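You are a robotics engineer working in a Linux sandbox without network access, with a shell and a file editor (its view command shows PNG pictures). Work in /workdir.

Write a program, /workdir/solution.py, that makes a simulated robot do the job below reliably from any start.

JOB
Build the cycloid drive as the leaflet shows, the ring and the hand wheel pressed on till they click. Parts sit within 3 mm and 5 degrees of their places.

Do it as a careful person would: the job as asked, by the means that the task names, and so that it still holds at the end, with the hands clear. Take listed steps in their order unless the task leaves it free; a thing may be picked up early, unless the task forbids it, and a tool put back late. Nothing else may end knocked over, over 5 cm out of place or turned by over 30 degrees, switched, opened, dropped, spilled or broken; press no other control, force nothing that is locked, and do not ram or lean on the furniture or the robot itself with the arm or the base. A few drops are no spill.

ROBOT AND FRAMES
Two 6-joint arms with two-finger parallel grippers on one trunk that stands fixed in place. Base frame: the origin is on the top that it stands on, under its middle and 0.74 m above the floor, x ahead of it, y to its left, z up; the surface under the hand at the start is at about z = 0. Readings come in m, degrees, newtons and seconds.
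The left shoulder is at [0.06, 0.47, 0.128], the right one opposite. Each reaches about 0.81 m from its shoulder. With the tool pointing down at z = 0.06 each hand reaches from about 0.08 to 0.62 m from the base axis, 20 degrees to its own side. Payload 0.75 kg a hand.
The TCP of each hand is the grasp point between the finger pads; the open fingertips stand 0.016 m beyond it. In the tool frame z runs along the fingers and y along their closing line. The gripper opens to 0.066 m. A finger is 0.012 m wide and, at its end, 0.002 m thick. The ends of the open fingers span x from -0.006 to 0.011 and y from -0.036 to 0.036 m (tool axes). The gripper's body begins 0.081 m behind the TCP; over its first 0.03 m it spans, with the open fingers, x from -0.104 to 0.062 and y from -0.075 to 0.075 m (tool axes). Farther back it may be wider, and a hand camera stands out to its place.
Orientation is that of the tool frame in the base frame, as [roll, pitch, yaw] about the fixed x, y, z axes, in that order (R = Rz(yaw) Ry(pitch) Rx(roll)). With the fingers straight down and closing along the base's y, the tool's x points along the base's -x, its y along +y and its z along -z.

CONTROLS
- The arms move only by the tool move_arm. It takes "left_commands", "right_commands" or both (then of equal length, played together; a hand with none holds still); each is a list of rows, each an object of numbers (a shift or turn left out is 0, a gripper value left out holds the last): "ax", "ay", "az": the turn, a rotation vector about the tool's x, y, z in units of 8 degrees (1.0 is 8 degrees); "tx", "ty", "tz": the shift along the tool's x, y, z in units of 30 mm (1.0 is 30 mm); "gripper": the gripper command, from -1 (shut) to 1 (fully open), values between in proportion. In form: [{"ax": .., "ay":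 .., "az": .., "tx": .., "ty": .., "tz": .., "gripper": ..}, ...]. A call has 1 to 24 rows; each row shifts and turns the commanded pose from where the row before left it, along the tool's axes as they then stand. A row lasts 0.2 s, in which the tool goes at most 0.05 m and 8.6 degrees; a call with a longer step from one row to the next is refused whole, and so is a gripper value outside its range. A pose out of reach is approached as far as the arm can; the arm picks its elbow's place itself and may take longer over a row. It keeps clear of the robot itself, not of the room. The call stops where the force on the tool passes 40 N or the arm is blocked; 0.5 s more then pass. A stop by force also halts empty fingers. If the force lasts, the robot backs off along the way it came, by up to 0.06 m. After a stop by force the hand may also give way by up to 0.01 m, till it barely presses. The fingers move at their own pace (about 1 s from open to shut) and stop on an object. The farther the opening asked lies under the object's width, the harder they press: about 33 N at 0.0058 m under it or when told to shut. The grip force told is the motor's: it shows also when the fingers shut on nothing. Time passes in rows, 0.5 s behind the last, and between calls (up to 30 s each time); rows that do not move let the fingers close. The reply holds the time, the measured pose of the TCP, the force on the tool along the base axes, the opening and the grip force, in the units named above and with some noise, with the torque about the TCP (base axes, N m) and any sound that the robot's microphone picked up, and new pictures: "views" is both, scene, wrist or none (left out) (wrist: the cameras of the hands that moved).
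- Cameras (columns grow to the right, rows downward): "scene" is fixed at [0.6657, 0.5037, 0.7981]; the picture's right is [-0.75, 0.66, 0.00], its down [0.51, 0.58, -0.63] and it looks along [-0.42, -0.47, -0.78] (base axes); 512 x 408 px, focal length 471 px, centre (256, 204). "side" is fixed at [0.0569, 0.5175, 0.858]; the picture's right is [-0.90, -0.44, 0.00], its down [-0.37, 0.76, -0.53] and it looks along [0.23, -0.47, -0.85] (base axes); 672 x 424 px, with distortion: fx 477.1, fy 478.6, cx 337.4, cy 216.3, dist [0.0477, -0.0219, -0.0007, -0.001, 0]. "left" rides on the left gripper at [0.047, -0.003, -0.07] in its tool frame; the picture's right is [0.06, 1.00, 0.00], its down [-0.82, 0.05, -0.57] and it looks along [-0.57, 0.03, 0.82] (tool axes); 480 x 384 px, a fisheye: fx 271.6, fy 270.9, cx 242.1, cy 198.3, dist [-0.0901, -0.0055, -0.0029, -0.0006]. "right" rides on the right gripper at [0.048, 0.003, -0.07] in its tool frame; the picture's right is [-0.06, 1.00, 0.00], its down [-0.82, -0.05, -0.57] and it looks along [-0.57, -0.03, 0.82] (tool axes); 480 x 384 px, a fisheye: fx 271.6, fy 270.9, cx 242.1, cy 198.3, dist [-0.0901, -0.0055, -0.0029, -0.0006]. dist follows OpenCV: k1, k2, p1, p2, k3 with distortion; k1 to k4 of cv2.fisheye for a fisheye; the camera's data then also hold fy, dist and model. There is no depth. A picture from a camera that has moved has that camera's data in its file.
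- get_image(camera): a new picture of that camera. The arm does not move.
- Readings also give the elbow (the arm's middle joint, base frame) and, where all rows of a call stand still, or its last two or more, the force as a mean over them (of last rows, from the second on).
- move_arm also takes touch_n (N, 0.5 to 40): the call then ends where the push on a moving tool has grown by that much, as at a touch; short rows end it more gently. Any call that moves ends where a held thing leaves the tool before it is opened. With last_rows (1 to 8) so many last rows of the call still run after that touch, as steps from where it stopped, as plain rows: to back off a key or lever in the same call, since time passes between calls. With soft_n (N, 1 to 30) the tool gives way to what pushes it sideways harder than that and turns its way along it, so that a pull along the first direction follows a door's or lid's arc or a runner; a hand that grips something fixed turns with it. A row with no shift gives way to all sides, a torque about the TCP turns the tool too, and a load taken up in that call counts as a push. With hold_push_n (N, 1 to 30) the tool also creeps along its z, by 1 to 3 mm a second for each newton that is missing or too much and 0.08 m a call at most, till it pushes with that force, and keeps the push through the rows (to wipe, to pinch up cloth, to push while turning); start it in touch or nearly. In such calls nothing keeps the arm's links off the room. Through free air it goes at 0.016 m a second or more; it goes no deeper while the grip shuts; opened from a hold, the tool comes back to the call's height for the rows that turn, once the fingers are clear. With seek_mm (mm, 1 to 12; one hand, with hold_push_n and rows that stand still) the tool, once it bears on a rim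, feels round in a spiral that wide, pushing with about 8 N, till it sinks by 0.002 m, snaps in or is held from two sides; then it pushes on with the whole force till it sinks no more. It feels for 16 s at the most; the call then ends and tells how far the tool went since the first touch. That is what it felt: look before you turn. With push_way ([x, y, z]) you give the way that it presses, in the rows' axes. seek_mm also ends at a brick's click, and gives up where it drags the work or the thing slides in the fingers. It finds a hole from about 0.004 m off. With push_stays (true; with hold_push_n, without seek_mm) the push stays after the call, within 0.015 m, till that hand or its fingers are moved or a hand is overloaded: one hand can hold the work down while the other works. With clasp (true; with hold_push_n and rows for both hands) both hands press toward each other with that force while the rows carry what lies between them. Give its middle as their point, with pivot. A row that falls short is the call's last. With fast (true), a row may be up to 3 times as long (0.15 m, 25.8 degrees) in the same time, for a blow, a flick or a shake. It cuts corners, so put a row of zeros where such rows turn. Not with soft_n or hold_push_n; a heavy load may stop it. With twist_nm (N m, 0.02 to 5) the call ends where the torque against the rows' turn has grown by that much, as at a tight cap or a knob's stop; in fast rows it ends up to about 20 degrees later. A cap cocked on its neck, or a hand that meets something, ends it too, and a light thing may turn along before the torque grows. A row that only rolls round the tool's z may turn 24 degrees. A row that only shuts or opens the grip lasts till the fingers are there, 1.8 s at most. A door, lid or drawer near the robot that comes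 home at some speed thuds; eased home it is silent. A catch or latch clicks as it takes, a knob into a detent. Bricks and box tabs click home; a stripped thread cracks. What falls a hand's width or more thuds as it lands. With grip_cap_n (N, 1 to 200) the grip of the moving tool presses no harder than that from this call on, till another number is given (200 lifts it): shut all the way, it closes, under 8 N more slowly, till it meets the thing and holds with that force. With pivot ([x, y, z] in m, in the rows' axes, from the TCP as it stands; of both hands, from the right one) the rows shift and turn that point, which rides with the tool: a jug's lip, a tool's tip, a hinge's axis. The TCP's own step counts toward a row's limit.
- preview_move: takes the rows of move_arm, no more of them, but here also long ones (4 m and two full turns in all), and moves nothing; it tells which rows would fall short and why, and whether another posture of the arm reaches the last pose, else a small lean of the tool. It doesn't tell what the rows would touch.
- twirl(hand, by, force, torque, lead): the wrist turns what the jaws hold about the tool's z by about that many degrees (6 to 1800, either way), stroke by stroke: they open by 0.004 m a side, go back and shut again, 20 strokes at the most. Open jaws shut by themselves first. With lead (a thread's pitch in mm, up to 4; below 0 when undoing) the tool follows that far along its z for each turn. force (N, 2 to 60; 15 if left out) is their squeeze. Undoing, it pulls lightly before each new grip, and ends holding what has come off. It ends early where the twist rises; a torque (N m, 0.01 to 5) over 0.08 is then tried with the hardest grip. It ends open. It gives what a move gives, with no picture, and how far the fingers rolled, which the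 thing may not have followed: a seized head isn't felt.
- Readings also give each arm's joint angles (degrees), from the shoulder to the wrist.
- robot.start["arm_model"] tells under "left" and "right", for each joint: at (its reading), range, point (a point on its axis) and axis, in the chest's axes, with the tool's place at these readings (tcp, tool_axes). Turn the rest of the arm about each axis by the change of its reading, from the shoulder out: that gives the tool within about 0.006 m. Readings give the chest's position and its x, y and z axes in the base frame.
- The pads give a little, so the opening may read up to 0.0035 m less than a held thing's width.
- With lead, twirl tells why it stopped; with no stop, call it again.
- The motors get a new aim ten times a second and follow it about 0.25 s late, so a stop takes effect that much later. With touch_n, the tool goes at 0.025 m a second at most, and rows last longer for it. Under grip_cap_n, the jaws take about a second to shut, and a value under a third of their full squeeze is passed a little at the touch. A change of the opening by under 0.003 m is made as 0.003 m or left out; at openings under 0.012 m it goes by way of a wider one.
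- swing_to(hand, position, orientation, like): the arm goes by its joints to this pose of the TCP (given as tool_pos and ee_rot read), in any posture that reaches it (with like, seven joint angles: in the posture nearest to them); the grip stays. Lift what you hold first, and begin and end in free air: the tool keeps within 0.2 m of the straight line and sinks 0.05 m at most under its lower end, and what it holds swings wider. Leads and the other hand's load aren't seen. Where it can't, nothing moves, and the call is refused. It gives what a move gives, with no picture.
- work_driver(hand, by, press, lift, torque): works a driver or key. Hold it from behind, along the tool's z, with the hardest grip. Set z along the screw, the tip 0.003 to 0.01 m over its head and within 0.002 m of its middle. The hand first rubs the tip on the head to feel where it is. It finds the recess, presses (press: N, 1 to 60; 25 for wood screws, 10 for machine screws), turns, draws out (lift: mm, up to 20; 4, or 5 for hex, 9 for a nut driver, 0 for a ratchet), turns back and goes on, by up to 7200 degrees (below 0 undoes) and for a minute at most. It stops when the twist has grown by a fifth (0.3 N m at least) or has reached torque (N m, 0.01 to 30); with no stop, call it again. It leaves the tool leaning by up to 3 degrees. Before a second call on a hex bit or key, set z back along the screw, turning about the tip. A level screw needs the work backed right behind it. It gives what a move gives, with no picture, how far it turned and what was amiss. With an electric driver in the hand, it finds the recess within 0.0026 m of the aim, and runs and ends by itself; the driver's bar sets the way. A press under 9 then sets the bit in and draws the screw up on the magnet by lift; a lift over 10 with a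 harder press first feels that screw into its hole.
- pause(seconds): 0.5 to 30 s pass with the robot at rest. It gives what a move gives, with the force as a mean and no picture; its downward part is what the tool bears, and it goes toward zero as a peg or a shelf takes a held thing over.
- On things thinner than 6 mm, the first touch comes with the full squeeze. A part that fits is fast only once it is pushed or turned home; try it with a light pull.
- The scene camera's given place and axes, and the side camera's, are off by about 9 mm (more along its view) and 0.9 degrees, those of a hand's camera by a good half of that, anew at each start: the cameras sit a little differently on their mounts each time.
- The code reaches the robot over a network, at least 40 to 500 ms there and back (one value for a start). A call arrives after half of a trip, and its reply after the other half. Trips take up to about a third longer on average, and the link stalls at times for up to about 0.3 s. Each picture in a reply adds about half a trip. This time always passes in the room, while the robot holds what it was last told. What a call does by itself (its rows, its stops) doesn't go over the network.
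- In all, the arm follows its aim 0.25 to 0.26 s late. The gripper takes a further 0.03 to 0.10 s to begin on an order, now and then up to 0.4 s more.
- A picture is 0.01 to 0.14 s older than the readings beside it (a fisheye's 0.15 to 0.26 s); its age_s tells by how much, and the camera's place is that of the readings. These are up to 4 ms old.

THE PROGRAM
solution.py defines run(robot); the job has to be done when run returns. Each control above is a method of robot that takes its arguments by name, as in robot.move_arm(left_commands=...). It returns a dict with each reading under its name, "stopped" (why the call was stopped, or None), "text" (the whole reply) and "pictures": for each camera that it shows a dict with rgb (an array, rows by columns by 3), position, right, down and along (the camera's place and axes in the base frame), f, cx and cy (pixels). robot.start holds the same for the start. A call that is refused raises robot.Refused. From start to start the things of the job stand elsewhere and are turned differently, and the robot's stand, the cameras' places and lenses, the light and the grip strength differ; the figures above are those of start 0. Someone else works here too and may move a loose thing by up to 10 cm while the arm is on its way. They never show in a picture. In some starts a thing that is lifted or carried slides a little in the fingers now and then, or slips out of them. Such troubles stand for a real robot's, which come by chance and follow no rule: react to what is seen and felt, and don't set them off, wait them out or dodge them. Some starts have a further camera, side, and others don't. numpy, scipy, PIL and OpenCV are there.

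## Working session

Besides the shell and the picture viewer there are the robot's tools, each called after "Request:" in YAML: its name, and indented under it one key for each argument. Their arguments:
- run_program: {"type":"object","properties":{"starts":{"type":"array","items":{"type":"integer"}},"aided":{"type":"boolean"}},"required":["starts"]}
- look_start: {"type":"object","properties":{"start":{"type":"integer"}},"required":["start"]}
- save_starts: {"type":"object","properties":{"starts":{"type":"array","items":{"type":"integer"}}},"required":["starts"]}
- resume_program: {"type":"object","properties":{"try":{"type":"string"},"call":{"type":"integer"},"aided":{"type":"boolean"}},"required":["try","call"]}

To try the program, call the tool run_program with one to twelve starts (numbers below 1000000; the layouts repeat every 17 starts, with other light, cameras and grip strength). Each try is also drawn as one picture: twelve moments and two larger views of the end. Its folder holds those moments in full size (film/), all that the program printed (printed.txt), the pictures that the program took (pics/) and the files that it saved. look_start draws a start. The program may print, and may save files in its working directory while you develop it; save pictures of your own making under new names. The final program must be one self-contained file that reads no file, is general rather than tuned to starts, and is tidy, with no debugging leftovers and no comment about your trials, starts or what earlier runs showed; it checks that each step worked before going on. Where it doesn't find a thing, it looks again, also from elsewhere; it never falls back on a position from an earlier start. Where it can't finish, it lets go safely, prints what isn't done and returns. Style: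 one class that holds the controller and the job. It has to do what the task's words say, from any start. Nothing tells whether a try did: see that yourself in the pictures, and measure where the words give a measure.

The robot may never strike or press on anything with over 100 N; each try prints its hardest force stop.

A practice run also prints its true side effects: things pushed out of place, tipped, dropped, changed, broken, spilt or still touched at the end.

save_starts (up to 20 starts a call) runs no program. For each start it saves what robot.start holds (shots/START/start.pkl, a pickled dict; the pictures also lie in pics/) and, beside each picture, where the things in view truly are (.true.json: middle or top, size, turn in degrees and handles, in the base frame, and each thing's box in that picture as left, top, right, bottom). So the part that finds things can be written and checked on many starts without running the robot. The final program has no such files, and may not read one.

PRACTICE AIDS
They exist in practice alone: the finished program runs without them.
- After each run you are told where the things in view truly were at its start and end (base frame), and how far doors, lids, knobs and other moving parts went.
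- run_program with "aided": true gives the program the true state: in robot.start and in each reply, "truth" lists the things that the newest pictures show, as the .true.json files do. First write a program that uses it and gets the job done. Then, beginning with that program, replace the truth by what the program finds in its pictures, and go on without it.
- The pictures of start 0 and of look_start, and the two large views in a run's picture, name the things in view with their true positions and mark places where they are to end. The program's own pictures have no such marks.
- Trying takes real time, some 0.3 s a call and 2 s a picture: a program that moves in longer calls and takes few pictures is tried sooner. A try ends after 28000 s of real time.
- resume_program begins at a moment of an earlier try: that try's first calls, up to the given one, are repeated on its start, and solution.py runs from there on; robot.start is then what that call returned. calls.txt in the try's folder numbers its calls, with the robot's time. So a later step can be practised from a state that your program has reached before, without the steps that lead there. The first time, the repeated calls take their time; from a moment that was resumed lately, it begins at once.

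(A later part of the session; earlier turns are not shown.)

```bash
cd /workdir; sed -n 520,620p dev/p4_job.py; cat dev/p2_parts.py
```

```text
            T, gap = thing.T @ G, (kind.width + play) * MM
            cost = (lean / (20 * DEG)) ** 2 + unsuited(kind, lean) + (T[2, 1] / 0.1) ** 2 + 2 * (play < kind.play)
            if cost >= best.cost or T[2, 2] > -0.5:
                continue
            fingers = carry(T, finger_bulk(gap))
            cost += 0.5 * (sum(inside(other.shape, carry(inv(where), fingers)).sum() for other, where in round_it)
                           + (fingers[:, 2] < 0).sum())
            for arm in self.arms:
                total = cost + self.effort(arm, kind, T, [self.base, *close]) if cost < best.cost else np.inf
                if total < best.cost:
                    best = Record(cost=total, arm=arm, thing=thing, grasp=G, gap=gap)
        return best

    # ------------------------------------------------------------ the job

    def add_part(self, kind):
        """Takes a loose part to its seat, or to a place from where the other arm can."""
        things = [thing for thing in self.loose if thing.kind is kind]
        targets = [self.base.T @ seat for seat in self.seats(kind)]
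        plan = direct = self.transfer(things, targets, [self.base])
        if direct.cost > 8:
            plan = min(direct, self.ferry(things, targets), key=lambda way: way.cost + 4 * (way is not direct))
        if plan.cost == np.inf:
            raise Trouble(f'the {kind.name} is out of reach')
        self.flops.append((plan.arm.name, plan.lean))
        if not self.pick(plan):
            return
        self.flops = []
        if plan is direct:
            self.insert(plan.arm)
        else:
            self.set_down(plan.arm, plan.target)

    def free_hands(self):
        """Draws the hands back after a step went wrong, and puts down what they hold."""
        for arm in self.arms:
            if arm.parked:
                continue
            if arm.held and not self.gripped(arm):
                self.grip(arm, arm.gap + arm.held.kind.play * MM)
                arm.held = None
            self.rise(arm, 0.05)
            self.anchor(arm)
            if arm.held:
                self.set_down(arm)
            self.grip(arm, FULL_GAP)
        self.upset = False

    def step(self, kind):
        """Does the next thing that the parts of this kind need."""
        if self.upset:
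            self.free_hands()
        elif not self.ready:
            self.get_ready()
        elif self.base_lost:
            self.regain_base()
        elif self.built and not self.built[-1].checked:
            self.finish(self.built[-1])
        elif sum(thing.kind is kind for thing in self.loose) < len(self.seats(kind)):
            self.find_missing(kind)
        else:
            self.add_part(kind)

    def done(self, kind):
        return not self.seats(kind) and all(part.checked for part in self.built if part.kind is kind)

    def build(self):
        """Puts in all the parts in their order, as far as that can be done."""
        for kind in PARTS:
            patience, self.clicked = 40 + 4 * len(self.seats(kind)), False
            while not self.done(kind):
                if patience < 0:
                    return
                try:
                    self.step(kind)
                    patience -= 1
                except (Trouble, np.linalg.LinAlgError) as trouble:
                    print(f'Trying again: {trouble}.')
                    self.upset = True
                    patience -= 4

    def run(self):
        self.build()
        for _ in range(3):
            try:
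                if self.upset:
                    self.free_hands()
                for arm in self.arms:
                    self.park(arm)
                break
            except Trouble as trouble:
                print(f'The hands are not clear yet: {trouble}.')
                self.upset = True
        undone = [kind.name for kind in PARTS if not self.done(kind)]
        print(f'Not done: {", ".join(undone)}.' if undone else 'The drive is built.')


def run(robot):
    CycloidBuilder(robot).run()


# ---------------------------------------------------------------- the parts

PINS = round_of(7, 45)
PLATE, PIN_TOP, THROW = 10, 36, 3.5
SHAFT = prism([circle(6)], 10, 40.6, RED, 'tvso')


def pin(radius, top, x=0., y=0.):
    return [prism([circle(radius - 0.07, x, y)], top - 1.3, top - 0.3, LIGHT, 'tc'),
            prism([circle(radius, x, y)], PLATE, top - 1.3, DARK, 'b')]


def ramp(value, low, high):
    return ((value - low) / (high - low)).clip(0, 1)


# Colour tests on the logarithms of red/green, blue/green and brightness, relative to the table.
def is_dark(red, blue, light):
    return ramp(-light, 0.2, 0.4) * ramp(red + blue, -0.04, 0.08) * ramp(-abs(red - blue), -0.4, -0.25)


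def is_white(red, blue, light):
    return ramp(red + blue, 0.02, 0.16) * ramp(light, -0.2, 0.05) * ramp(-abs(red - blue), -0.3, -0.2)


def is_red(red, blue, light):
    return ramp(red, 0.4, 0.7) * ramp(blue, -0.6, -0.4)


def is_yellow(red, blue, light):
    return ramp(-blue, 0.4, 0.7) * ramp(red, -0.1, 0.1)


def is_green(red, blue, light):
    return ramp(-red, 0.15, 0.35) * ramp(-blue, 0.1, 0.3)


def is_blue(red, blue, light):
    return ramp(blue - red, 0.5, 0.9)


def is_bluish(red, blue, light):
    return ramp(blue - red, 0.08, 0.35) * ramp(blue, 0.05, 0.2)


def is_base(*colours):
    return np.max([test(*colours) for test in (is_dark, is_yellow, is_green, is_blue)], 0)


def holds(point, turns, start=0.):
    return [(*point, start + i * TURN / turns) for i in range(turns)]


# What is known of each kind of part, in its own frame, whose origin lies under its axis:
#   period  the turn after which it looks the same (0: any)
#   lies    the height of its foot where it is found
#   bands   the height of its middle, the radii between which its colour is, and those where it is not
#   holds   places of the fingertips, each with a turn of the hand
#   width   the gap of the fingers that hold it; play: how much more they open to pass over it
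#   leeway  how far off the fingers may be as they pass over it
#   seat    x and z of its place on the base
#   gates   heights of its foot at which it threads onto something, each with a shift in x and a leeway
KINDS = {kind.name: kind for kind in (
    Record(name='base', period=TURN, radius=88, height=PIN_TOP, lies=0, colour=is_base, bands=(9, 0, 58, 90, 100),
           shape=[prism([polygon([(-62, -62), (62, -62), (62, 62), (-62, 62)])], 3.3, PLATE, DARK, 'tb')]
           + pin(2.5, 30) + [solid for x, y in PINS for solid in pin(3.5, PIN_TOP, x, y)]),
    Record(name='roller', period=0, radius=8, height=18, lies=0, colour=is_white, bands=(16, 4, 8, 12, 18),
           shape=[prism([circle(7.88), circle(4.2)], 0, 17.8, WHITE, 'tc')],
           holds=holds((0, 0, 6), 24), width=16, play=12, leeway=1.2, seat=(0, PLATE), gates=[(PIN_TOP, 0, 0.45)]),
    Record(name='cam', period=TURN, radius=13, height=42, lies=0, colour=is_red, bands=(18, 0, 6, 26, 32),
           shape=[prism([circle(9.6, THROW)], 0.5, 10, RED, 'tbv'), SHAFT],
           holds=holds((0, 0, 27), 24), width=12, play=14, leeway=1.2, seat=(0, PLATE), gates=[(30, 0, 0.4)]),
    Record(name='bearing', period=0, radius=16, height=10, lies=0, colour=is_bluish, bands=(10, 11, 15, 19, 25),
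           shape=[prism([circle(16), circle(10)], 0, 9.6), prism([circle(14.5), circle(11.5)], 9.6, 10, BLUE, 'ts')],
           holds=holds((0, 0, 4), 24), width=32, play=10, leeway=1.2, seat=(THROW, PLATE),
           gates=[(52, -2.5, 1.2), (20, 0, 0.35)]),
    Record(name='disc', period=TURN / 6, radius=40, height=10, lies=9, colour=is_yellow, bands=(17, 18, 34, 47, 55),
           shape=[prism([cycloid(7, 45, 8.35, THROW), circle(16.2)]
                        + [circle(6.8, *at) for at in round_of(6, 26.5, 30 * DEG)], 0.4, 10, YELLOW, 'tcb')],
           holds=holds((0, 0, 5.8), 6), width=44, play=6.5, leeway=0.45, seat=(THROW, PLATE),
           gates=[(28, 0, 0.5), (20, 0, 0.35)]),
    Record(name='flange', period=TURN / 3, radius=33, height=27, lies=0, colour=is_blue, bands=(22, 7, 13, 40, 46),
           shape=[prism([circle(12.8), circle(6.5)], 14.6, 26.5, BLUE, 'tc')]
           + [prism([spoke(a * DEG, 26.5, 8.5, 6.5)], 8.5, 14.6, BLUE, 'tb') for a in (30, 150, 270)],
           holds=holds((0, 0, 18), 24), width=26, play=12, leeway=1.2, seat=(0, 11.5), gates=[(44, 0, 0.35)]),
    Record(name='ring', period=TURN / 7, radius=54, height=6, lies=9, colour=is_green, bands=(14, 38, 52, 60, 67),
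           shape=[prism([circle(53.9), circle(36.4)] + [circle(4.15, *at) for at in PINS], 0.3, 6, GREEN, 'tcb')],
           holds=[(x, y, 0.8, np.arctan2(y, x) + side * TURN / 4)
                  for x, y in round_of(7, 45, TURN / 14) for side in (-1, 1)],
           width=17.5, play=10, leeway=1, seat=(0, 28), gates=[(PIN_TOP, 0, 0.4)]),
    Record(name='wheel', period=TURN / 8, radius=20, height=18, lies=0, colour=is_dark, bands=(12, 0, 16, 27, 33),
           shape=[prism([knob(8, 18.8, 0.94)], 4, 16.8, DARK, 'tb')],
           holds=holds((0, 0, 5.5), 8), width=37, play=12, leeway=1, seat=(0, 40), gates=[(52, 0, 0.35)]))}
BASE, ROLLER, CAM, BEARING, DISC, FLANGE, RING, WHEEL = KINDS.values()
PARTS = (ROLLER, CAM, BEARING, DISC, FLANGE, RING, WHEEL)       # in the leaflet's order
ON_SHAFT = (FLANGE, WHEEL)                                      # rubbed along its shaft, these turn the cam

# Shapes that suit certain views better: a roller in the hand or fallen over, the cam sunk in its
# bearing, and the end of its shaft as a landmark on the base.
WHOLE_ROLLER = [prism([circle(7.88), circle(4.2)], 0.4, 17.8, WHITE, 'tcbv')]
SUNK_CAM = [prism([circle(9.7, THROW)], 9, 10, RED_ON_BLUE, 'ts'), SHAFT]
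SHAFT_END = [prism([circle(6)], 40, 50.6, RED, 'tv')]


def whole(kind):
    return WHOLE_ROLLER if kind is ROLLER else kind.shape


def open_gap(kind):
    """The gap with which the fingers pass over a part."""
    return (kind.width + kind.play) * MM


def bulk(kind):
    """Points that fill a part."""
    across = np.linspace(-kind.radius, kind.radius, 15)
    points = lattice(across, across, np.arange(1, kind.height, 2.5)) * MM
    return points[np.any([inside([solid], points) & (points[:, 2] > solid.foot) for solid in kind.shape], 0)]


def top_of(kind, T):
    """The greatest height of a part at this pose."""
    return T[2, 3] + (max(kind.height * T[2, 2], 0) + kind.radius * np.sin(tilt_of(T))) * MM


def in_place(kind, T):
    """Whether a part with this pose relative to its seat sits there. Cam and wheel are turned right later."""
    turn = abs(wrap(yaw_of(T), kind.period)) if kind.period else 0
    return (np.hypot(*T[:2, 3]) < 2.2 * MM and abs(T[2, 3]) < 3.5 * MM and tilt_of(T) < 5 * DEG
            and turn < (15 if kind in (CAM, WHEEL) else 6) * DEG)


def postures(kind):
    """The ways in which a fallen part may lie, as poses about its middle."""
    tilts = ((0, 1), (12, 6), (25, 10), (40, 12)) + ((65, 12), (90, 24)) * (kind.height > kind.radius / 2)
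    spins = np.linspace(0, kind.period, int(kind.period * kind.radius / 9) + 1, endpoint=False)
    return [flat(yaw=way) @ pose(turn=(0, tilt * DEG, 0)) @ flat(yaw=spin - way, z=-kind.height * MM / 2)
            for tilt, count in tilts for way in np.arange(count) * TURN / count for spin in spins]


# The leaflet's stand, seen from the middle of its front edge: width, depth, height, lean of its face.
LEAFLET = Record(width=0.42, depth=0.193, height=0.265, lean=0.55)
TABLE = np.array([[-0.14, -0.56], [0.62, 0.56]])    # the part of the table within reach
FEET = [np.zeros(2)] + [SHOULDER[hand][:2] for hand in HANDS]       # where the robot stands on it
ASIDE = 0.575                                       # farther to the side than this there may be a wall


def behind_leaflet(points):
    """Signed distances of points, given in the leaflet's frame, from the five planes that bound it."""
    return points @ LEAFLET_PLANES[:, :3].T + LEAFLET_PLANES[:, 3]


LEAFLET_PLANES = np.array([np.array([-1, 0, LEAFLET.lean, 0]) / np.hypot(1, LEAFLET.lean), [1, 0, 0, -LEAFLET.depth],
                           [0, 1, 0, -LEAFLET.width / 2], [0, -1, 0, -LEAFLET.width / 2], [0, 0, 1, -LEAFLET.height]])

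# Points on the bulk of a hand, and balls (x, y, z, radius) round the post between the arms.
HAND_BULK = np.vstack([lattice([-0.104, -0.05, 0, 0.062], [-0.075, 0, 0.075], [-0.081, -0.12]),
                       lattice([-0.14], [-0.03, 0.03], [-0.11, -0.16]), lattice([-0.04, 0.04], [-0.04, 0.04], [-0.2]),
                       [(0.06, 0, -0.06)]])
POST = np.array([(0, 0, 0.0, 0.046), (0, 0, 0.025, 0.046), (0, 0, 0.06, 0.04)]
                + [(-0.45 * (z - 0.07), 0, z, 0.028) for z in np.arange(0.09, 0.5, 0.03)])

# Where a hand surveys the table: bearing and distance from its shoulder, and its lean away from it.
STATIONS = ((20, 0.3, 10), (55, 0.42, 10), (78, 0.42, 10), (92, 0.3, -3),
            (120, 0.21, -20), (70, 0.24, -18), (30, 0.2, -20))

# Level offsets with which a tight fit is tried in turn.
PECKS = [(0, 0)] * 3 + round_of(4, 0.6 * MM) + [(0, 0)] + round_of(6, 1.1 * MM, 0.5) + round_of(6, 1.7 * MM)
# The pushes of each try: how deep they aim, how deep a held part has to get, and how far to the near side.
PUSHES = ((5 * MM, 3.2 * MM, 0.3), (8 * MM, 4.2 * MM, 0.7))

LEANS = np.array([0, 7, -7, 14, -14, 21, -21]) * DEG
STEEP_LEANS = np.array([28, -28, 35, -35, 42, -42]) * DEG
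OVERHEAD = 8 * DEG      # from this lean on the camera looks along the cam's shaft and can't tell its turn
WEDGING = 16 * DEG      # from this lean on the fingers wedge in the disc's holes


def unsuited(kind, lean):
    """The extra cost of taking a part with a lean that doesn't suit it."""
    return 4 * (kind is CAM and lean > OVERHEAD) + 30 * (kind is DISC and abs(lean) > WEDGING)


def grasp(hold, lean):
    """The tool's pose in a part's frame, leaning about the closing line of the fingers."""
    x, y, z, yaw = hold
    return flat(x * MM, y * MM, yaw, z * MM) @ pose(turn=(0, lean, 0)) @ DOWN @ pose(-TIP)


def finger_points(gap):
    ridge = np.array([(0, 2, 16), (10, 2, 16), (-6, 9, 0), (13, 9, 0), (-13, 17, -18), (17, 17, -18),
                      (0, 35, -32), (0, 55, -48)]) * MM + [0, gap / 2, 0]
    return np.vstack([ridge, ridge * [1, -1, 1]])


def finger_bulk(gap):
    """Points that fill the lower part of both fingers."""
    points = lattice(np.arange(-12.5, 18, 2.5), np.arange(0, 18, 2), np.arange(-17, 17, 3)) * MM
    points = points[(np.c_[points, np.ones(len(points))] @ FINGER_PLANES[0].T).max(1) < 0.3 * MM] + [0, gap / 2, 0]
    return np.vstack([points, points * [1, -1, 1]])


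# ---------------------------------------------------------------- finding things by colour

def colours_at(view, points):
    """Colour logarithms where the points (rows by columns) appear, and which of them are in sight."""
    if view.colours is None:
        image = np.log(cv2.GaussianBlur(view.rgb, (0, 0), 0.8) + 10)
        view.colours = np.dstack([image[..., 0] - image[..., 1], image[..., 2] - image[..., 1], image.mean(2)])
        top = lattice(np.arange(-0.05, 0.45, 0.01), np.arange(-0.4, 0.4, 0.01), [0])
        colours, seen = colours_at(view, top[None])
        table = colours[:, seen].T
        if len(table) > 20:
            table = table[table[:, 2] >= np.percentile(table[:, 2], 30)]
            table = table[table[:, :2].sum(1) <= np.percentile(table[:, :2].sum(1), 70)]
            view.colours -= np.median(table, 0)
    P = carry(inv(view.T), points)
    uv = project(view, P)
    seen = in_picture(view, uv) & (P[..., 2] > 0.02)
    if view.hand:
        seen[seen] = ~behind_fingers(carry(view.mount, P[seen]), view.mount[:3, 3], view.gap - 2 * MM)
    return np.moveaxis(sample(view.colours, uv), -1, 0), seen


def spots(views, kind, area, leaflet=None, lift=0.):
    """Places within the area where the views have the kind's colour in its size: rows of score, x, y."""
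    level, *radii = np.array(kind.bands) * MM
    step = max(1.5 * MM, radii[1] / 14)
    xs, ys = (np.arange(low - radii[3], high + radii[3], step) for low, high in area.T)
    points = lattice(xs, ys, [level + lift]).reshape(len(xs), len(ys), 3)
    match, sight = np.zeros((2, len(xs), len(ys)), np.float32)
    for view in views:
        colours, seen = colours_at(view, points)
        eye = view.T[:3, 3]
        seen &= np.linalg.norm(points[..., :2] - eye[:2], axis=2) < 1.5 * eye[2]
        if leaflet is not None:
            seen[seen] = ~behind(LEAFLET_PLANES, carry(inv(leaflet), points[seen]), carry(inv(leaflet), eye))
        match += kind.colour(*colours) * seen
        sight += seen
    grid = np.arange(-int(radii[3] / step), int(radii[3] / step) + 1) * step
    distance = np.hypot(grid[:, None], grid)
    score = 0
    for sign, inner, outer, least in ((1, *radii[:2], 0.6), (-1, *radii[2:], 0.35)):
        band = ((distance >= inner) & (distance <= outer)).astype(np.float32)
        sums = [cv2.filter2D(image, -1, band / band.sum(), borderType=cv2.BORDER_CONSTANT) for image in (match, sight)]
        score = score + np.where(sums[1] > least, sign * sums[0] / sums[1].clip(least), -1)
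    score = score.astype(np.float32)
    peaks = (score >= cv2.dilate(score, np.ones((len(grid) // 2 | 1,) * 2))) & (score > 0.35)
    return distinct(np.c_[score[peaks], points[peaks][:, :2]], [], radii[2])


def base_spots(view, area, leaflet):
    """Like spots for the base, without the robot and the floor behind it, which are as dark."""
    return distinct([row for row in spots([view], BASE, area, leaflet) if row[1] > 0], FEET, 0.12)


def distinct(rows, known, least):
    """Of rows that begin with score, x and y, best first, those apart from better ones and from known places."""
    found = []
    for row in sorted(rows, key=lambda row: -row[0]):
        if all(np.linalg.norm(row[1:3] - place) > least for place in known + [other[1:3] for other in found]):
            found.append(row)
    return found


def against_leaflet(view, points, leaflet):
    """Which points a view has in front of the leaflet, whose pictures can pass for parts."""
    points, eye = carry(inv(leaflet), points), carry(inv(leaflet), view.T[:3, 3])
    return behind(LEAFLET_PLANES - [0, 0, 0, 0.005], eye + (points - eye) * eye[2] / (eye[2] - points[..., 2:]), eye)


def find_leaflet(views):
    """The pose of the leaflet's stand: where paper stands behind bare table in all the views."""
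    half = LEAFLET.width / 2
    face = lattice([0], np.linspace(-half + 0.008, half - 0.008, 15), [0.008, 0.03, 0.07])
    face[:, 0] = LEAFLET.lean * face[:, 2]
    bare = np.vstack([lattice([-0.008, -0.03], np.linspace(-half, half, 15), [0]),
                      lattice([0, 0.02], [-half - 0.05, -half - 0.012, half + 0.012, half + 0.05], [0])])
    best = np.array([0.45, 0, 0])
    for span in ((0.15, 0.2, 0.3), (0.024, 0.04, 0.08), (0.006, 0.01, 0.02)):
        tries = best + lattice(*(np.linspace(-s, s, n) for s, n in zip(span, (15, 11, 7))))
        points = np.stack([carry(flat(*at), np.vstack([face, bare])) for at in tries])
        score = 0
        for view in views:
            (red, blue, light), seen = colours_at(view, points)
            paper = np.tanh((red + blue - 0.08) / 0.04) * (abs(red + blue) < 0.3) * (light > -0.45) * seen
            score = score + paper[:, :len(face)].sum(1) - paper[:, len(face):].sum(1)
        best = tries[score.argmax()]
    return flat(*best)


def outline_in(view, shape, others=()):
    """Gives the shape's edges that the view shows at a pose; others, which may hide them, are
    (shape, pose, attached), with the pose in the shape's frame if attached, else in the camera's."""
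    def outline(T):
        edges = edges_of(shape, inv(T)[:3, 3])
        P = carry(T, edges[:, :3] + 0.6 * MM * edges[:, 6:9])
        keep = in_picture(view, project(view, P))
        if view.hand:
            keep &= ~behind_fingers(carry(view.mount, P), view.mount[:3, 3], view.gap)
        for other, where, attached in others:
            back = inv(T @ where if attached else where)
            keep &= ~hidden(other, carry(back, P), back[:3, 3])
        return edges[keep]
    return outline


def search(view, outline, guess, reach, turns):
    """The level shifts within reach and the turns of the guess whose edges suit the picture, best first."""
    shifts = lattice(*[np.linspace(-reach, reach, 13)] * 2, [0])
    blur = max(1, reach / 9 * view.f[0] / np.linalg.norm(guess[:3, 3]))
    found = []
    for turn in turns:
        T = guess @ flat(yaw=turn)
        edges = outline(T)
        if len(edges) >= 14:
            scores = edge_scores(view, edges, T, shifts, blur)
            found.append((scores.max(), T @ pose(shifts[scores.argmax()])))
    return [T for _, T in sorted(found, key=lambda entry: -entry[0])]


# ---------------------------------------------------------------- calibration

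ARM_TERMS = 18      # 6 joint offsets, 6 terms of sag, 6 for the camera's mount
ARM_DOUBT = np.r_[np.array([1.5, 1.5, 1.5, 3, 3, 3]) * DEG, [0.04] * 6, [5 * MM] * 3, [0.45 * DEG] * 3]
UNMODELLED = spread(0.4, 0.5, 0.2, 0.12)


def sighting(fit, doubt):
    """Weights and offset of a fit's residual, allowing for a further doubt about the pose."""
    soften = np.linalg.inv(np.linalg.cholesky(np.eye(6) + fit.root @ doubt @ fit.root.T))
    return Record(T=fit.T, root=soften @ fit.root, rest=soften @ fit.rest, settled=False)
```

```bash
cd /workdir; cat dev/p1_tools.py; cat dev/lib.py dev/hooks.py
```

```text
"""Builds the cycloid drive with two soft arms, guided by the cameras on the hands.

The joint readings are off by degrees, so each arm is first calibrated from pictures of its
own fingers and of the drive's base. Every part is then found by its colour, measured by its
edges on the table and again in the hand, lowered into place and looked at once more.
Lengths are in metres and angles in radians; only the shapes are drawn in millimetres.
"""
from itertools import product
from types import SimpleNamespace as Record

import cv2
import numpy as np
from scipy.spatial import ConvexHull
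from scipy.spatial.transform import Rotation

MM = 1e-3
DEG = np.pi / 180
TURN = 2 * np.pi
HANDS = ('left', 'right')


# ---------------------------------------------------------------- poses

def pose(shift=(0, 0, 0), turn=(0, 0, 0)):
    T = np.eye(4)
    T[:3, :3] = cv2.Rodrigues(np.array(turn, float))[0]
    T[:3, 3] = shift
    return T


def flat(x=0., y=0., yaw=0., z=0.):
    return pose((x, y, z), (0, 0, yaw))


def raised(T, height):
    return pose((0, 0, height)) @ T


def inv(T):
    back = np.eye(4)
    back[:3, :3] = T[:3, :3].T
    back[:3, 3] = -T[:3, :3].T @ T[:3, 3]
    return back


def twist(x):
    return pose(x[:3], x[3:6])


def untwist(T):
    return np.r_[T[:3, 3], Rotation.from_matrix(T[:3, :3]).as_rotvec()]


def carry(T, points):
    return np.asarray(points) @ T[:3, :3].T + T[:3, 3]


def yaw_of(T):
    return np.arctan2(T[1, 0], T[0, 0])


def tilt_of(T):
    return np.arccos(min(T[2, 2], 1.))


def wrap(angle, period=TURN):
    return (angle + period / 2) % period - period / 2


def turned_like(T, other, period):
    """Of the poses in which a thing looks as it does at T, the one turned most like the other."""
    turn = yaw_of(other) - yaw_of(T)
    return T @ flat(yaw=turn - wrap(turn, period) if period else turn)


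def apart(A, B):
    return np.linalg.norm(A[:2, 3] - B[:2, 3])


def spread(level, height, tilt, yaw):
    """Covariance of a pose from its standard deviations in millimetres and degrees."""
    return np.diag(np.square([level * MM, level * MM, height * MM, tilt * DEG, tilt * DEG, yaw * DEG]))


# ---------------------------------------------------------------- arms

SHOULDER = {'left': np.array([0.06, 0.47, 0.128]), 'right': np.array([0.06, -0.47, 0.128])}
UPPER_ARM, FOREARM, HAND = np.array([0.05955, 0, 0.3]), 0.3, 0.19975
JOINT_LOW = np.array([-150, -70, 30, -80, 12, -166]) * DEG
JOINT_HIGH = np.array([150, 66, 170, 80, 120, 166]) * DEG
REACH = 0.592                       # longest distance from shoulder to wrist that is used
DEAD_BAND = np.array([0.2, 1.0, 0.4, 0.13, 0.2, 0.2]) * DEG
STIFFNESS = np.array([43, 265, 227, 10.4, 37, 10.4])   # of the motors, in N m per radian
LAG = np.array([0.13, 0.08, 0.08, 0.17, 0.18, 0.17]) - 0.08     # seconds by which joints trail the quickest
DOWN = pose(turn=(0, np.pi, 0))
FULL_GAP = 0.066
TIP = np.array([0.0043, 0, 0.016])  # middle of the fingertips in the tool frame


def about_z(a):
    c, s = np.cos(a), np.sin(a)
    return np.array([[c, -s, 0], [s, c, 0], [0, 0, 1]])


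def about_y(a):
    c, s = np.cos(a), np.sin(a)
    return np.array([[c, 0, s], [0, 1, 0], [-s, 0, c]])


def chain(hand, q):
    """Pose of the tool, and for each joint its axis and a point on it."""
    waist = about_z(q[0])
    upper = waist @ about_y(q[1])
    fore = upper @ about_y(q[2])
    rolled = fore @ about_z(q[3])
    bent = rolled @ about_y(q[4])
    shoulder = SHOULDER[hand]
    elbow = shoulder + upper @ UPPER_ARM
    wrist = elbow + fore[:, 2] * FOREARM
    T = np.eye(4)
    T[:3, :3] = bent @ about_z(q[5])
    T[:3, 3] = wrist + bent[:, 2] * HAND
    axes = np.array([waist[:, 2], waist[:, 1], waist[:, 1], fore[:, 2], rolled[:, 1], bent[:, 2]])
    return T, axes, np.array([shoulder, shoulder, elbow, wrist, wrist, wrist])


def wrist_of(hand, T):
    return T[:3, 3] - T[:3, 2] * HAND - SHOULDER[hand]


def joints_for(hand, T):
    wrist, upper = wrist_of(hand, T), np.linalg.norm(UPPER_ARM)
    crook = np.arctan2(UPPER_ARM[0], UPPER_ARM[2])
    bend = np.arccos(np.clip((wrist @ wrist - upper ** 2 - FOREARM ** 2) / (2 * upper * FOREARM), -1, 1))
    waist = np.arctan2(wrist[1], wrist[0])
    lean = (np.arctan2(np.hypot(wrist[0], wrist[1]), wrist[2]) - crook
            - np.arctan2(FOREARM * np.sin(bend), upper + FOREARM * np.cos(bend)))
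    M = (about_z(waist) @ about_y(lean + bend + crook)).T @ T[:3, :3]
    return np.array([waist, lean, bend + crook, np.arctan2(M[1, 2], M[0, 2]),
                     np.arccos(np.clip(M[2, 2], -1, 1)), np.arctan2(M[2, 1], -M[2, 0])])


def joint_effects(hand, q, point):
    """Shift of a point and turn of the tool per unit of each joint, as a 6 x 6 matrix."""
    _, axes, pivots = chain(hand, q)
    return np.vstack([np.cross(axes, point - pivots).T, axes.T])


def misreading(hand, q):
    """Maps an arm's 12 error terms (6 offsets, 6 for sag under its weight) to joint errors."""
    T, axes, pivots = chain(hand, q)
    levers = ((1, pivots[3] - pivots[1]), (2, pivots[3] - pivots[2]), (3, 0.1 * T[:3, 2]),
              (4, 0.1 * T[:3, 2]), (3, 0.1 * T[:3, 0]), (4, 0.1 * T[:3, 0]))
    sag = np.zeros((6, 6))
    for i, (joint, lever) in enumerate(levers):
        sag[joint, i] = axes[joint, 1] * lever[0] - axes[joint, 0] * lever[1]
    return np.hstack([np.eye(6), sag])


def friction(hand, q):
    """For each joint, the middle and half width of the range of command offsets that leave it at rest."""
    out = np.hypot(*(chain(hand, q)[2][3] - SHOULDER[hand])[:2])
    return np.c_[np.array([0, -2.85, -1.1, 0, 0, 0]) * out * DEG, DEAD_BAND + np.eye(6)[1] * 2 * (out - 0.35) * DEG]


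def read_pose(reply, hand):
    turn = Rotation.from_euler('xyz', reply[hand + '_ee_rot'], degrees=True)
    return pose(reply[hand + '_tool_pos'], turn.as_rotvec())


def row_between(A, B):
    step = untwist(inv(A) @ B) / np.repeat([30 * MM, 8 * DEG], 3)
    return dict(zip(('tx', 'ty', 'tz', 'ax', 'ay', 'az'), map(float, step)))


# ---------------------------------------------------------------- cameras

def view_of(picture):
    T = pose(picture['position'])
    T[:3, :3] = Rotation.from_matrix(np.array([picture['right'], picture['down'], picture['along']]).T).as_matrix()
    return Record(rgb=picture['rgb'].astype(np.float32), T=T, hand=None, colours=None,
                  f=np.array([picture['f'], picture.get('fy', picture['f'])]),
                  c=np.array([picture['cx'], picture['cy']]),
                  dist=np.array(picture.get('dist', np.zeros(5))), fisheye=picture.get('model') == 'fisheye')


def project(view, P):
    """Pixels of points given in the camera's frame."""
    k = view.dist
    if view.fisheye:
        r = np.maximum(np.hypot(P[..., 0], P[..., 1]), 1e-9)
        angle = np.minimum(np.arctan2(r, P[..., 2]), 1.3)
        s = angle * angle
        xy = P[..., :2] * (angle * (1 + s * (k[0] + s * (k[1] + s * (k[2] + s * k[3])))) / r)[..., None]
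    else:
        xy = P[..., :2] / np.maximum(P[..., 2:], 1e-3)
        x, y = xy[..., 0], xy[..., 1]
        s = np.minimum(x * x + y * y, 1.)
        gain = 1 + s * (k[0] + s * (k[1] + s * k[4]))
        xy = np.stack([x * gain + 2 * k[2] * x * y + k[3] * (s + 2 * x * x),
                       y * gain + k[2] * (s + 2 * y * y) + 2 * k[3] * x * y], -1)
    return xy * view.f + view.c


def in_picture(view, uv):
    inside = (uv > 3).all(-1) & (uv < np.array(view.rgb.shape[1::-1]) - 4).all(-1)
    return inside & (np.linalg.norm(uv - view.c, axis=-1) < 0.9 * view.f[0]) if view.fisheye else inside


def sample(image, uv, how=cv2.INTER_LINEAR):
    uv = np.asarray(uv, np.float32)
    return cv2.remap(image, uv[..., 0], uv[..., 1], how, borderMode=cv2.BORDER_REPLICATE)


def behind(planes, points, eye):
    """Which points a convex solid, given by its planes, hides from the eye."""
    at_point = points @ planes[:, :3].T + planes[:, 3]
    change = planes[:, :3] @ eye + planes[:, 3] - at_point
    crossing = -at_point / np.where(abs(change) < 1e-12, 1e-12, change)
    enters = np.where(change < 0, crossing, 0).max(-1).clip(0)
    leaves = np.where(change >= 0, crossing, 1).min(-1).clip(None, 1)
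    return enters < leaves


# ---------------------------------------------------------------- shapes

# Weights of red, green and blue that make a thing brighter than what lies round it.
LIGHT, DARK, WHITE = (.33, .34, .33), (-.33, -.34, -.33), (.5, -.2, .6)
RED, YELLOW, BLUE, GREEN = (.6, -1, .4), (.5, .2, -.7), (-.6, -.1, .7), (-.45, .9, -.45)
RED_ON_BLUE = (1, -.7, -.3)


def circle(radius, x=0., y=0.):
    angles = np.linspace(0, TURN, int(np.clip(radius * 4, 16, 120)), endpoint=False)
    return np.c_[x + radius * np.cos(angles), y + radius * np.sin(angles)]


def round_of(count, radius, start=0.):
    return [(radius * np.cos(a), radius * np.sin(a)) for a in start + np.arange(count) * TURN / count]


def polygon(corners, step=3.):
    corners = np.array(corners, float)
    return np.vstack([np.linspace(a, b, max(1, int(np.linalg.norm(b - a) / step)), endpoint=False)
                      for a, b in zip(corners, np.roll(corners, -1, 0))])


def cycloid(pins, radius, roller, throw):
    t = np.linspace(0, TURN, 150, endpoint=False)
    lean = np.arctan2(np.sin((1 - pins) * t), radius / (throw * pins) - np.cos((1 - pins) * t))
    rim = radius * np.exp(1j * t) - roller * np.exp(1j * (t + lean)) - throw * np.exp(1j * pins * t)
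    return np.c_[rim.real, rim.imag]


def knob(lobes, radius, depth):
    t = np.linspace(0, TURN, 12 * lobes, endpoint=False)
    return (radius - depth * np.cos(lobes * t))[:, None] * np.c_[np.cos(t), np.sin(t)]


def spoke(angle, length, root, tip):
    """An arm that tapers from the half width root, 12 mm out, to a round end of radius tip."""
    side = np.linspace(12 - 1j * root, length - 1j * tip, 10, endpoint=False)
    rim = np.r_[side, length + tip * np.exp(1j * np.linspace(-np.pi / 2, np.pi / 2, 11)), side[::-1].conj()]
    rim = rim * np.exp(1j * angle)
    return np.c_[rim.real, rim.imag]


def prism(loops, foot, top, hue=None, edges='tcbv'):
    """A solid along z from an outline and its holes. Of its edges those named are looked for: the
    silhouette at t the top, b the foot and v the sides; the top's near rim, c by shade or s by hue;
    with o, only where no other solid of the shape lies behind them."""
    loops = [loops[0]] + [loop[::-1] for loop in loops[1:]]
    corner = loops[0].min(0) - 1
    plan = np.zeros(np.ceil((loops[0].max(0) + 1 - corner) * 5).astype(int)[::-1] + 1, np.uint8)
    cv2.fillPoly(plan, [np.round((loop - corner) * 80).astype(np.int32) for loop in loops], 1, shift=4)
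    along = np.vstack([np.roll(loop, -1, 0) - np.roll(loop, 1, 0) for loop in loops])
    along /= np.linalg.norm(along, axis=1)[:, None]
    zero = np.zeros(len(along))
    return Record(points=np.c_[np.vstack(loops) * MM, zero], along=np.c_[along, zero],
                  out=np.c_[along[:, 1], -along[:, 0], zero], rim=len(loops[0]), foot=foot * MM, top=top * MM,
                  plan=plan, corner=corner * MM, hue=hue, edges=edges if hue else '')


def covers(solid, xy):
    ij = np.round((xy - solid.corner) * 5000).astype(int)
    rows, columns = solid.plan.shape
    return solid.plan[ij[..., 1].clip(0, rows - 1), ij[..., 0].clip(0, columns - 1)] > 0


def inside(shape, points):
    """Which points lie in the shape or under it."""
    return np.any([covers(solid, points[:, :2]) & (points[:, 2] < solid.top) for solid in shape], 0)


def hidden(shape, points, eye):
    """Which points the shape hides from the eye."""
    hit = np.zeros(len(points), bool)
    way = (eye - points) / np.linalg.norm(eye - points, axis=1)[:, None]
    climb = np.copysign(abs(way[:, 2:]).clip(1e-6), way[:, 2:])
    for solid in shape:
        enters, leaves = np.sort(([solid.foot, solid.top] - points[:, 2:]) / climb).clip(0.35 * MM).T
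        steps = np.linspace(enters, np.minimum(leaves, enters + 0.05), 12)
        hit |= covers(solid, points[:, :2] + steps[..., None] * way[:, :2]).any(0) & (enters < leaves)
    return hit


def edges_of(shape, eye):
    """The shape's edges as the eye sees them: rows of point, direction, outward way and hue."""
    rows, up = [], np.array([0, 0, 1.])
    for solid in shape:
        facing = ((eye - solid.points) * solid.out).sum(1)
        near, over, under = facing > 0, eye[2] > solid.top, eye[2] < solid.foot
        endwise = up * (not over)
        own = [np.zeros((0, 12))]
        for edge, chosen, z, out, hue in (('t', near != over, solid.top, solid.out + endwise, solid.hue),
                                          ('c', near & over, solid.top, solid.out, LIGHT),
                                          ('s', near & over, solid.top, solid.out, solid.hue),
                                          ('b', near != under, solid.foot, solid.out - endwise, solid.hue)):
            if edge in solid.edges:
                own.append(np.c_[solid.points + z * up, solid.along, out, np.tile(hue, (len(near), 1))][chosen])
        if 'v' in solid.edges:
            here, then = facing[:solid.rim], np.roll(facing[:solid.rim], -1)
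            for i in np.nonzero(here * then < 0)[0]:
                share = here[i] / (here[i] - then[i])
                point = (1 - share) * solid.points[i] + share * solid.points[(i + 1) % solid.rim]
                own += [np.r_[point + z * up, up, solid.out[i], solid.hue][None]
                        for z in np.arange(solid.foot + 1.5 * MM, solid.top - MM, 1.5 * MM)]
        own = np.vstack(own)
        if 'o' in solid.edges:
            beside = own[:, :3] + 0.3 * MM * own[:, 6:9]
            backed = hidden([other for other in shape if other is not solid], beside, 2 * beside - eye)
            own = own[~backed | (((eye - own[:, :3]) * own[:, 6:9]).sum(1) > 5 * MM)]
        rows.append(own)
    rows = np.vstack(rows)
    return rows[~hidden(shape, rows[:, :3] + 0.4 * MM * rows[:, 6:9], eye)]


def finger_edges(gap):
    """The outline of both fingers in the tool frame, in rows like those of edges_of."""
    lines = (((-0.12, 0, 16), (-16.7, 4.54, -30), (-1, -1, 0), np.linspace(0.04, 1, 24)),
             ((9.73, 1.74, 16), (16.5, 16.45, -18), (1, 1, 1), np.linspace(0.04, 1, 24)),
             ((9.73, 0, 16), (-0.12, 0, 16), (0, -1, 1), np.linspace(0.15, 0.85, 6)))
    rows = []
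    for side, (start, end, out, shares) in product((-1, 1), lines):
        mirror, way = np.array([1, side, 1]), np.subtract(end, start)
        rows += [np.r_[((start + share * way) * MM + [0, gap / 2 - 0.09 * MM, 0]) * mirror,
                       way / np.linalg.norm(way) * mirror, out * mirror, DARK] for share in shares]
    return np.array(rows)


# One finger as two convex solids, with y counted outward from the face of its tip.
FINGER = [np.array(corners) * MM for corners in (
    [(-0.6, -0.3, 16.4), (10.2, -0.3, 16.4), (-0.6, 2.3, 16.4), (10.2, 2.3, 16.4), (17.5, 3, -18), (17.5, 17.5, -18),
     (-13, 17.5, -18), (-31, 7.5, -66), (-31, 34, -66), (17.5, 7.5, -66), (17.5, 34, -66)],
    [(x, y, z) for x in (-10, 18) for y, z in ((12, -18), (17.5, -18), (60, -52), (60, -81), (12, -81))])]
FINGER_PLANES = [np.unique(ConvexHull(corners).equations.round(7), axis=0) for corners in FINGER]


def behind_fingers(points, eye, gap):
    """Which points, given like the eye in the tool frame, the fingers hide."""
    hit = np.zeros(points.shape[:-1], bool)
    for side, planes in product((-1, 1), FINGER_PLANES):
        mirror, shift = np.array([1, side, 1]), np.array([0, gap / 2, 0])
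        hit |= behind(planes, points * mirror - shift, eye * mirror - shift)
    return hit


# ---------------------------------------------------------------- fitting a shape to a picture

def find_edges(view, edges, T, span):
    """For each edge point: where the picture has it, the direction across it and its contrast."""
    P, along, out, hue = np.hsplit(edges, 4)
    uv = project(view, carry(T, P))
    along = project(view, carry(T, P + 1e-4 * along)) - uv
    along /= np.linalg.norm(along, axis=1)[:, None] + 1e-12
    across = np.c_[along[:, 1], -along[:, 0]]
    across *= np.sign(((project(view, carry(T, P + 1e-4 * out)) - uv) * across).sum(1))[:, None]
    per_pixel = 2 if span < 6 else 1
    offsets = np.arange(-span - 2, span + 2.01, 1 / per_pixel)
    line = uv[:, None] + offsets[:, None] * across[:, None]
    profile = sum(sample(view.rgb, line + k * along[:, None], cv2.INTER_CUBIC) for k in (-1, 0, 1)) / 3
    profile = (profile * hue[:, None]).sum(2)
    slope = (profile[:, :-2 * per_pixel] - profile[:, 2 * per_pixel:]) / 2
    slope = np.maximum(slope, -0.5 * slope)     # shade can reverse an edge's contrast
    before, middle, after = slope[:, :-2], slope[:, 1:-1], slope[:, 2:]
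    offsets = offsets[per_pixel + 1:-per_pixel - 1]
    peaks = np.where((middle >= before) & (middle > after), middle, 0)
    best = np.arange(len(P)), (peaks * np.exp(-0.5 * (offsets / span) ** 2)).argmax(1)
    fraction = 0.5 * (before - after)[best] / np.minimum((before - 2 * middle + after)[best], -1e-6)
    return uv + across * (offsets[best[1]] + fraction.clip(-1, 1) / per_pixel)[:, None], across, peaks[best]


def fit_pose(view, outline, guess, covariance, spans):
    """Fits a thing's pose in the camera's frame to the edges that outline(pose) gives.

    Besides the pose it returns the share of edges found and what the picture alone says:
    a twist x of that pose costs |root @ x + rest|^2. A seventh unknown takes up blur's bias."""
    prior = np.zeros((7, 7))
    prior[:6, :6], prior[6, 6] = np.linalg.inv(covariance), 1 / 0.25 ** 2
    T, bias = guess, 0.
    for span in spans:
        edges = outline(T)
        if len(edges) < 14:
            return None
        found, across, contrast = find_edges(view, edges, T, span)
        scale = max(0.45, span / 5)
        for _ in range(4):
            P = carry(T, edges[:, :3])
            uv = project(view, P)
            miss = ((uv - found) * across).sum(1) + bias
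            pull = np.stack([((project(view, P + 1e-5 * axis) - uv) * across).sum(1) / 1e-5 for axis in T[:3, :3].T], 1)
            J = np.c_[pull, np.cross(edges[:, :3], pull), np.ones(len(P))]
            weight = (contrast > 3) * contrast / (contrast + 6) / (1 + (miss / scale) ** 2) / (1.3 * scale) ** 2
            H, g = J.T @ (weight[:, None] * J), J.T @ (weight * miss)
            step = -np.linalg.solve(H + prior, g + prior @ np.r_[untwist(inv(guess) @ T), bias])
            T, bias = T @ twist(step), bias + step[6]
    g = g + H @ step
    share = H[:6, 6] / (H[6, 6] + prior[6, 6])
    values, vectors = np.linalg.eigh(H[:6, :6] - np.outer(share, H[6, :6]))
    values = np.sqrt(values.clip(1e-3))
    good = (contrast > 3) & (abs(miss) < 1)
    return Record(T=T, edges=edges, good=good, share=good.mean(), root=values[:, None] * vectors.T,
                  rest=vectors.T @ (g[:6] - share * (g[6] + prior[6, 6] * bias)) / values)


def edge_scores(view, edges, T, shifts, blur):
    """How well the edges suit the picture under each of the shifts, given in the thing's frame."""
    _, across, _ = find_edges(view, edges, T, 1)
    image = cv2.GaussianBlur(view.rgb, (0, 0), blur)
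    uv = project(view, carry(T, edges[:, :3] + shifts[:, None]))
    step = sample(image, uv - 1.5 * blur * across) - sample(image, uv + 1.5 * blur * across)
    return np.tanh((step * edges[:, 9:]).sum(2) / 25).mean(1)


def lattice(*axes):
    return np.stack(np.meshgrid(*axes, indexing='ij'), -1).reshape(-1, len(axes))
import pickle,json,glob,sys,time
exec(open('/workdir/dev/p1_tools.py').read()+open('/workdir/dev/p2_parts.py').read())
np.set_printoptions(precision=3,suppress=True,linewidth=170)
NAMES={'drive base':'base','roller':'roller','eccentric cam':'cam','cam bearing':'bearing','lobed disc':'disc','output flange':'flange','pin ring':'ring','hand wheel':'wheel','leaflet':'leaflet'}
def truth_of(s):
    out={}
    for f in glob.glob(f'/workdir/shots/{s%17}/pics/*.true.json'):
        for t in json.load(open(f))['things']:
            if t['name'] in NAMES: out[(NAMES[t['name']],tuple(t['centre']))]=t
    return out
def paint(v,edges=None,T=None,good=None,sc=2,im=None):
    if im is None: im=cv2.resize((255*(v.rgb[...,::-1]/255)**0.75).astype(np.uint8),None,fx=sc,fy=sc,interpolation=cv2.INTER_CUBIC)
    if edges is not None:
        for k,p in enumerate((project(v,carry(T,edges[:,:3]))+0.5)*sc-0.5): cv2.circle(im,tuple(np.round(p*16).astype(int)),13,(0,0,255) if good is None or good[k] else (255,255,0),-1,cv2.LINE_AA,4)
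    return im
def crop(im,v,T,sc,size,z=0.):
    c=(project(v,carry(T,np.array([0,0,z])))*sc).astype(int); p=cv2.copyMakeBorder(im,size,size,size,size,0); c=np.clip(c,0,np.array(im.shape[1::-1]))
    return p[c[1]+size//2:c[1]+size//2+size,c[0]+size//2:c[0]+size//2+size].copy()
def sheet(ims,cols,path='/workdir/dev/g.png'):
    ims=list(ims)
    while len(ims)%cols: ims.append(np.zeros_like(ims[0]))
    cv2.imwrite(path,np.vstack([np.hstack(ims[i:i+cols]) for i in range(0,len(ims),cols)]))
def load(run):
    V,F,M=pickle.load(open(glob.glob(f'/workdir/runs/{run}')[0]+'/dev.pkl','rb')); return V,F,M
def mkview(d):
    v=Record(**d); v.rgb=cv2.imdecode(d['rgb'],1).astype(np.float32); v.fisheye=True; v.colours=None; return v


# ================= dev only
import pickle, time, traceback, base64, zlib
np.set_printoptions(precision=2, suppress=True, linewidth=200)
NAMES={'drive base':'base','roller':'roller','eccentric cam':'cam','cam bearing':'bearing','lobed disc':'disc','output flange':'flange','pin ring':'ring','hand wheel':'wheel'}
LOG=open('log.txt','w'); VIEWS=[]; FITS=[]; MOVES=[]; EXAMS=[]
def log(*a): print(*a,file=LOG,flush=True)
def show(T): return '%s yaw %.1f tilt %.1f'%((T[:3,3]*1e3).round(1),yaw_of(T)/DEG,tilt_of(T)/DEG)
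_fit=fit_pose
def fit_pose(view,outline,guess,cov,spans):
    f=_fit(view,outline,guess,cov,spans)
    if f is not None: f.guess=guess; f.cov=cov
    return f
class Counting:
    def __init__(s,robot): s.robot=robot; s.start=robot.start; s.Refused=robot.Refused; s.n=0; s.truth={}; s.t=0
    def __getattr__(s,name):
        def call(**kw):
            s.n+=1; r=getattr(s.robot,name)(**kw); s.t=r.get("time_s",s.t); s.last=r if "left_force" in r else s.last
            if r.get('truth'): s.truth=r['truth']
            if r.get('stopped'): log('  STOPPED',s.n,r['stopped'])
            for l in r['text'].split('\n'):
                if l and not l.startswith(('time_s','left_','right_','chest ','truth')) and 'joints allow' not in l: log('  TEXT',s.n,l[:240])
            return r
        return call
class Dev(CycloidBuilder):
    def __init__(s,robot):
        if STATE: s.robot=Counting(robot); s.clicked=s.upset=s.base_lost=False; s.ready=True; s.surveys=2; s.rests=[]; s.flops=[]
        else: super().__init__(Counting(robot))
        s.t0=time.time()
    def say(s,*a): log('[%d %.0fs]'%(s.robot.n,s.robot.t),*a)
    def true(s,name,T=None):
        c=[t for t in s.robot.truth if NAMES.get(t['name'])==name]
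        if not c: return ''
        t=min(c,key=lambda t:0 if T is None else np.linalg.norm(np.array(t['centre'][:2])-T[:2,3]))
        return 'TRUE %s yaw %s tilt %s'%(np.array([*t['centre'][:2],t['foot_top_z'][0]])*1e3,t['yaw'],t['tilt'])
    def look(s,arm):
        v=super().look(arm); v.id=len(VIEWS); s.last_view=v
        VIEWS.append(dict(rgb=cv2.imencode('.png',v.rgb.astype(np.uint8))[1],f=v.f,c=v.c,dist=v.dist,hand=v.hand,q=v.q,gap=v.gap,T=v.T,mount=v.mount,call=s.robot.n,truth=s.robot.truth))
        return v
    def record(s,view,thing,fit,tag):
        if fit is None: s.say('  fit',tag,thing.kind.name,'v%d'%view.id,None); return
        FITS.append(dict(view=view.id,name=thing.kind.name,tag=tag,T=fit.T,edges=fit.edges.astype(np.float32),good=fit.good,guess=fit.guess,cov=fit.cov))
        s.say('  fit#%d'%(len(FITS)-1),tag,thing.kind.name,'v%d'%view.id,'%.2f/%d'%(fit.share,len(fit.good)),'d',untwist(inv(fit.guess)@fit.T)/np.repeat([MM,DEG],3),show(view.T@fit.T),s.true(thing.kind.name,view.T@fit.T))
    def accept(s,view,thing,fit,mark,*a):
        s.record(view,thing,fit,'acc'); return super().accept(view,thing,fit,mark,*a)
    def drive(s,arm,goals,*a,**k):
        q0=arm.q; lead=arm.lead.copy()
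        try: return super().drive(arm,goals,*a,**k)
        finally: MOVES.append((s.robot.n,arm.name,q0,goals[-1],arm.q,lead+friction(arm.name,goals[-1]),k.get('free',True),s.robot.last[arm.name+'_force'],s.robot.last[arm.name+'_wrist_torque']))
    def settle(s,arm,T,point=TIP,*a,**k):
        n=s.robot.n; super().settle(arm,T,point,*a,**k)
        s.say('  settle True',s.robot.n-n,(carry(s.tool(arm),point)-carry(T,point))*1e3,untwist(s.tool(arm)@inv(T))[3:]/DEG)
    def accept_hold(s,view,fit):
        s.record(view,view.arm.held,fit,'held'); return super().accept_hold(view,fit)
    def spy(s,f,*a):
        global fit_pose
        old=fit_pose; got=[]
        def fit_pose(*a): got.append((a[0],old(*a))); return got[-1][1]
        try: return f(*a),got
        finally: fit_pose=old
    def inspect(s,view,part):
        T,got=s.spy(super().inspect,view,part)
        s.record(view,part,got[-1][1],'insp'); s.say('INSPECT',part.kind.name,None if T is None else show(T)); return T
    def calibrate_mount(s,arm):
        r,got=s.spy(super().calibrate_mount,arm); s.say('MOUNT',arm.name,'%.2f'%got[-1][1].share)
    def measure(s,view,thing,*a):
        r,got=s.spy(super().measure,view,thing,*a)
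        if thing.place=='fallen': s.record(view,thing,got[-1][1],'fall')
        return r
    def examine(s,kind,place):
        s.say('EXAMINE',kind.name,place*1e3,'from v%d'%len(VIEWS)); t0=time.process_time(); n=len(VIEWS)
        EXAMS.append(dict(kind=kind.name,place=place,first=n))
        t=super().examine(kind,place); EXAMS[-1].update(last=len(VIEWS),state=s.frozen())
        s.say('EXAMINED',None if t is None else (show(t.T),t.T[:3,2]),'cpu %.0f'%(time.process_time()-t0),[(x['centre'],x['tilt']) for x in s.robot.truth if NAMES.get(x['name'])==kind.name and np.hypot(*(np.array(x['centre'][:2])-place))<0.09]); return t
    def rescue(s,thing):
        p=super().rescue(thing); p.target=thing.T; s.say('RESCUE cost',p.cost); return p
    def set_down(s,arm,wish=None):
        t=arm.held; s.say('SETDOWN',t.kind.name); super().set_down(arm,wish); s.peek(arm); s.say('SET',show(t.T),s.true(t.kind.name,t.T))
    def finish(s,part):
        super().finish(part)
        s.say('DONE',part.kind.name,s.clicked,s.true(part.kind.name,s.base.T@part.seat),'cam',s.true('cam'),'base',s.true('base')); s.checkpoint()
    def step(s,kind):
        try: super().step(kind)
        except Trouble as t: s.say('TROUBLE',t,'in',[f.name for f in traceback.extract_tb(t.__traceback__)][2:6]); raise
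    def free_hands(s):
        super().free_hands(); s.base and s.checkpoint()
    def pick(s,plan):
        s.say('PICK',plan.thing.kind.name,plan.arm.name,'cost %.1f'%plan.cost,show(plan.thing.T),'lean %.0f'%(180-tilt_of(plan.grasp)/DEG),'to',(plan.target[:3,3]*1e3).round())
        ok=super().pick(plan); s.say('picked',ok,plan.arm.gap); return ok
    def lower(s,arm,T,point,push,*a):
        h=super().lower(arm,T,point,push,*a)
        if arm.held and arm.held.kind in (FLANGE,WHEEL): s.peek(arm)
        s.say('  lower %s push %.0f:'%(arm.held.kind.name if arm.held else 'hand',push*1e3),about_z(arm.q[0]).T@(carry(s.tool(arm),point)-carry(T,point))*1e3,'F',s.robot.last[arm.name+'_force'],s.true('cam') if arm.held and arm.held.kind in (FLANGE,WHEEL) else ''); return h
    def peek(s,arm): s.robot.get_image(camera=arm.name)
    def cam_turn(s,cam):
        t=super().cam_turn(cam); s.say('CAMTURN %.1f'%(t/DEG),s.true('cam'),s.true('base')); return t
    def turn_back(s,kind,holds,turn):
        s.say('TURNBACK',kind.name,'%.1f'%(turn/DEG)); super().turn_back(kind,holds,turn); s.peek(next(a for a in s.arms if not a.parked)); s.say('TURNED',s.true('cam'),s.true('wheel'),s.true('base'))
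    def take_stock(s,views):
        super().take_stock(views); s.report(); s.checkpoint()
    def report(s):
        for a in s.arms: s.say(a.name,'off',s.terms[a.terms][:6]/DEG,'sag',s.terms[a.terms][6:12]/DEG,'mount',s.terms[a.terms][12:]/np.repeat([MM,DEG],3),'lead',(a.lead/DEG).T.ravel())
        s.say('leaflet',show(s.leaflet),'base',show(s.base.T))
        s.say('loose',' '.join('%s(%.0f,%.0f,%.0f)'%(t.kind.name,*t.T[:3,3]*1e3) for t in s.loose))
    def frozen(s):
        things=[s.base]+s.loose+s.rests+s.built+[a.held for a in s.arms if a.held]
        for t in things: t.kind=t.kind.name
        blob=pickle.dumps({k:v for k,v in vars(s).items() if k not in('robot','drop','views','t0','last_view') and not callable(v)})
        for t in things: t.kind=KINDS[t.kind]
        return blob
    def checkpoint(s):
        open('state_%d.pkl'%s.robot.n,'wb').write(s.frozen()); s.say('CHECKPOINT')
    def restore(s,blob):
        vars(s).update(pickle.loads(zlib.decompress(base64.b64decode(blob))))
        for t in [s.base]+s.loose+s.rests+s.built+[a.held for a in s.arms if a.held]: t.kind=KINDS[t.kind]
        for t in [s.base]+s.loose: t.place='table'
        for t in s.built: t.place='base'; t.checked=getattr(t,'checked',True)
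        s.ready=True
        s.note(s.robot.start)
def run(robot):
    d=Dev(robot)
    try:
        if STATE: d.restore(STATE)
        experiment(d)
    except Exception: log(traceback.format_exc()); print(traceback.format_exc()[-600:])
    finally:
        pickle.dump((VIEWS,FITS,MOVES),open('dev.pkl','wb')); pickle.dump(EXAMS,open('exams.pkl','wb')); print('calls',d.robot.n,'t',d.robot.t,'real',round(time.time()-d.t0),'cpu',round(time.process_time()))
```

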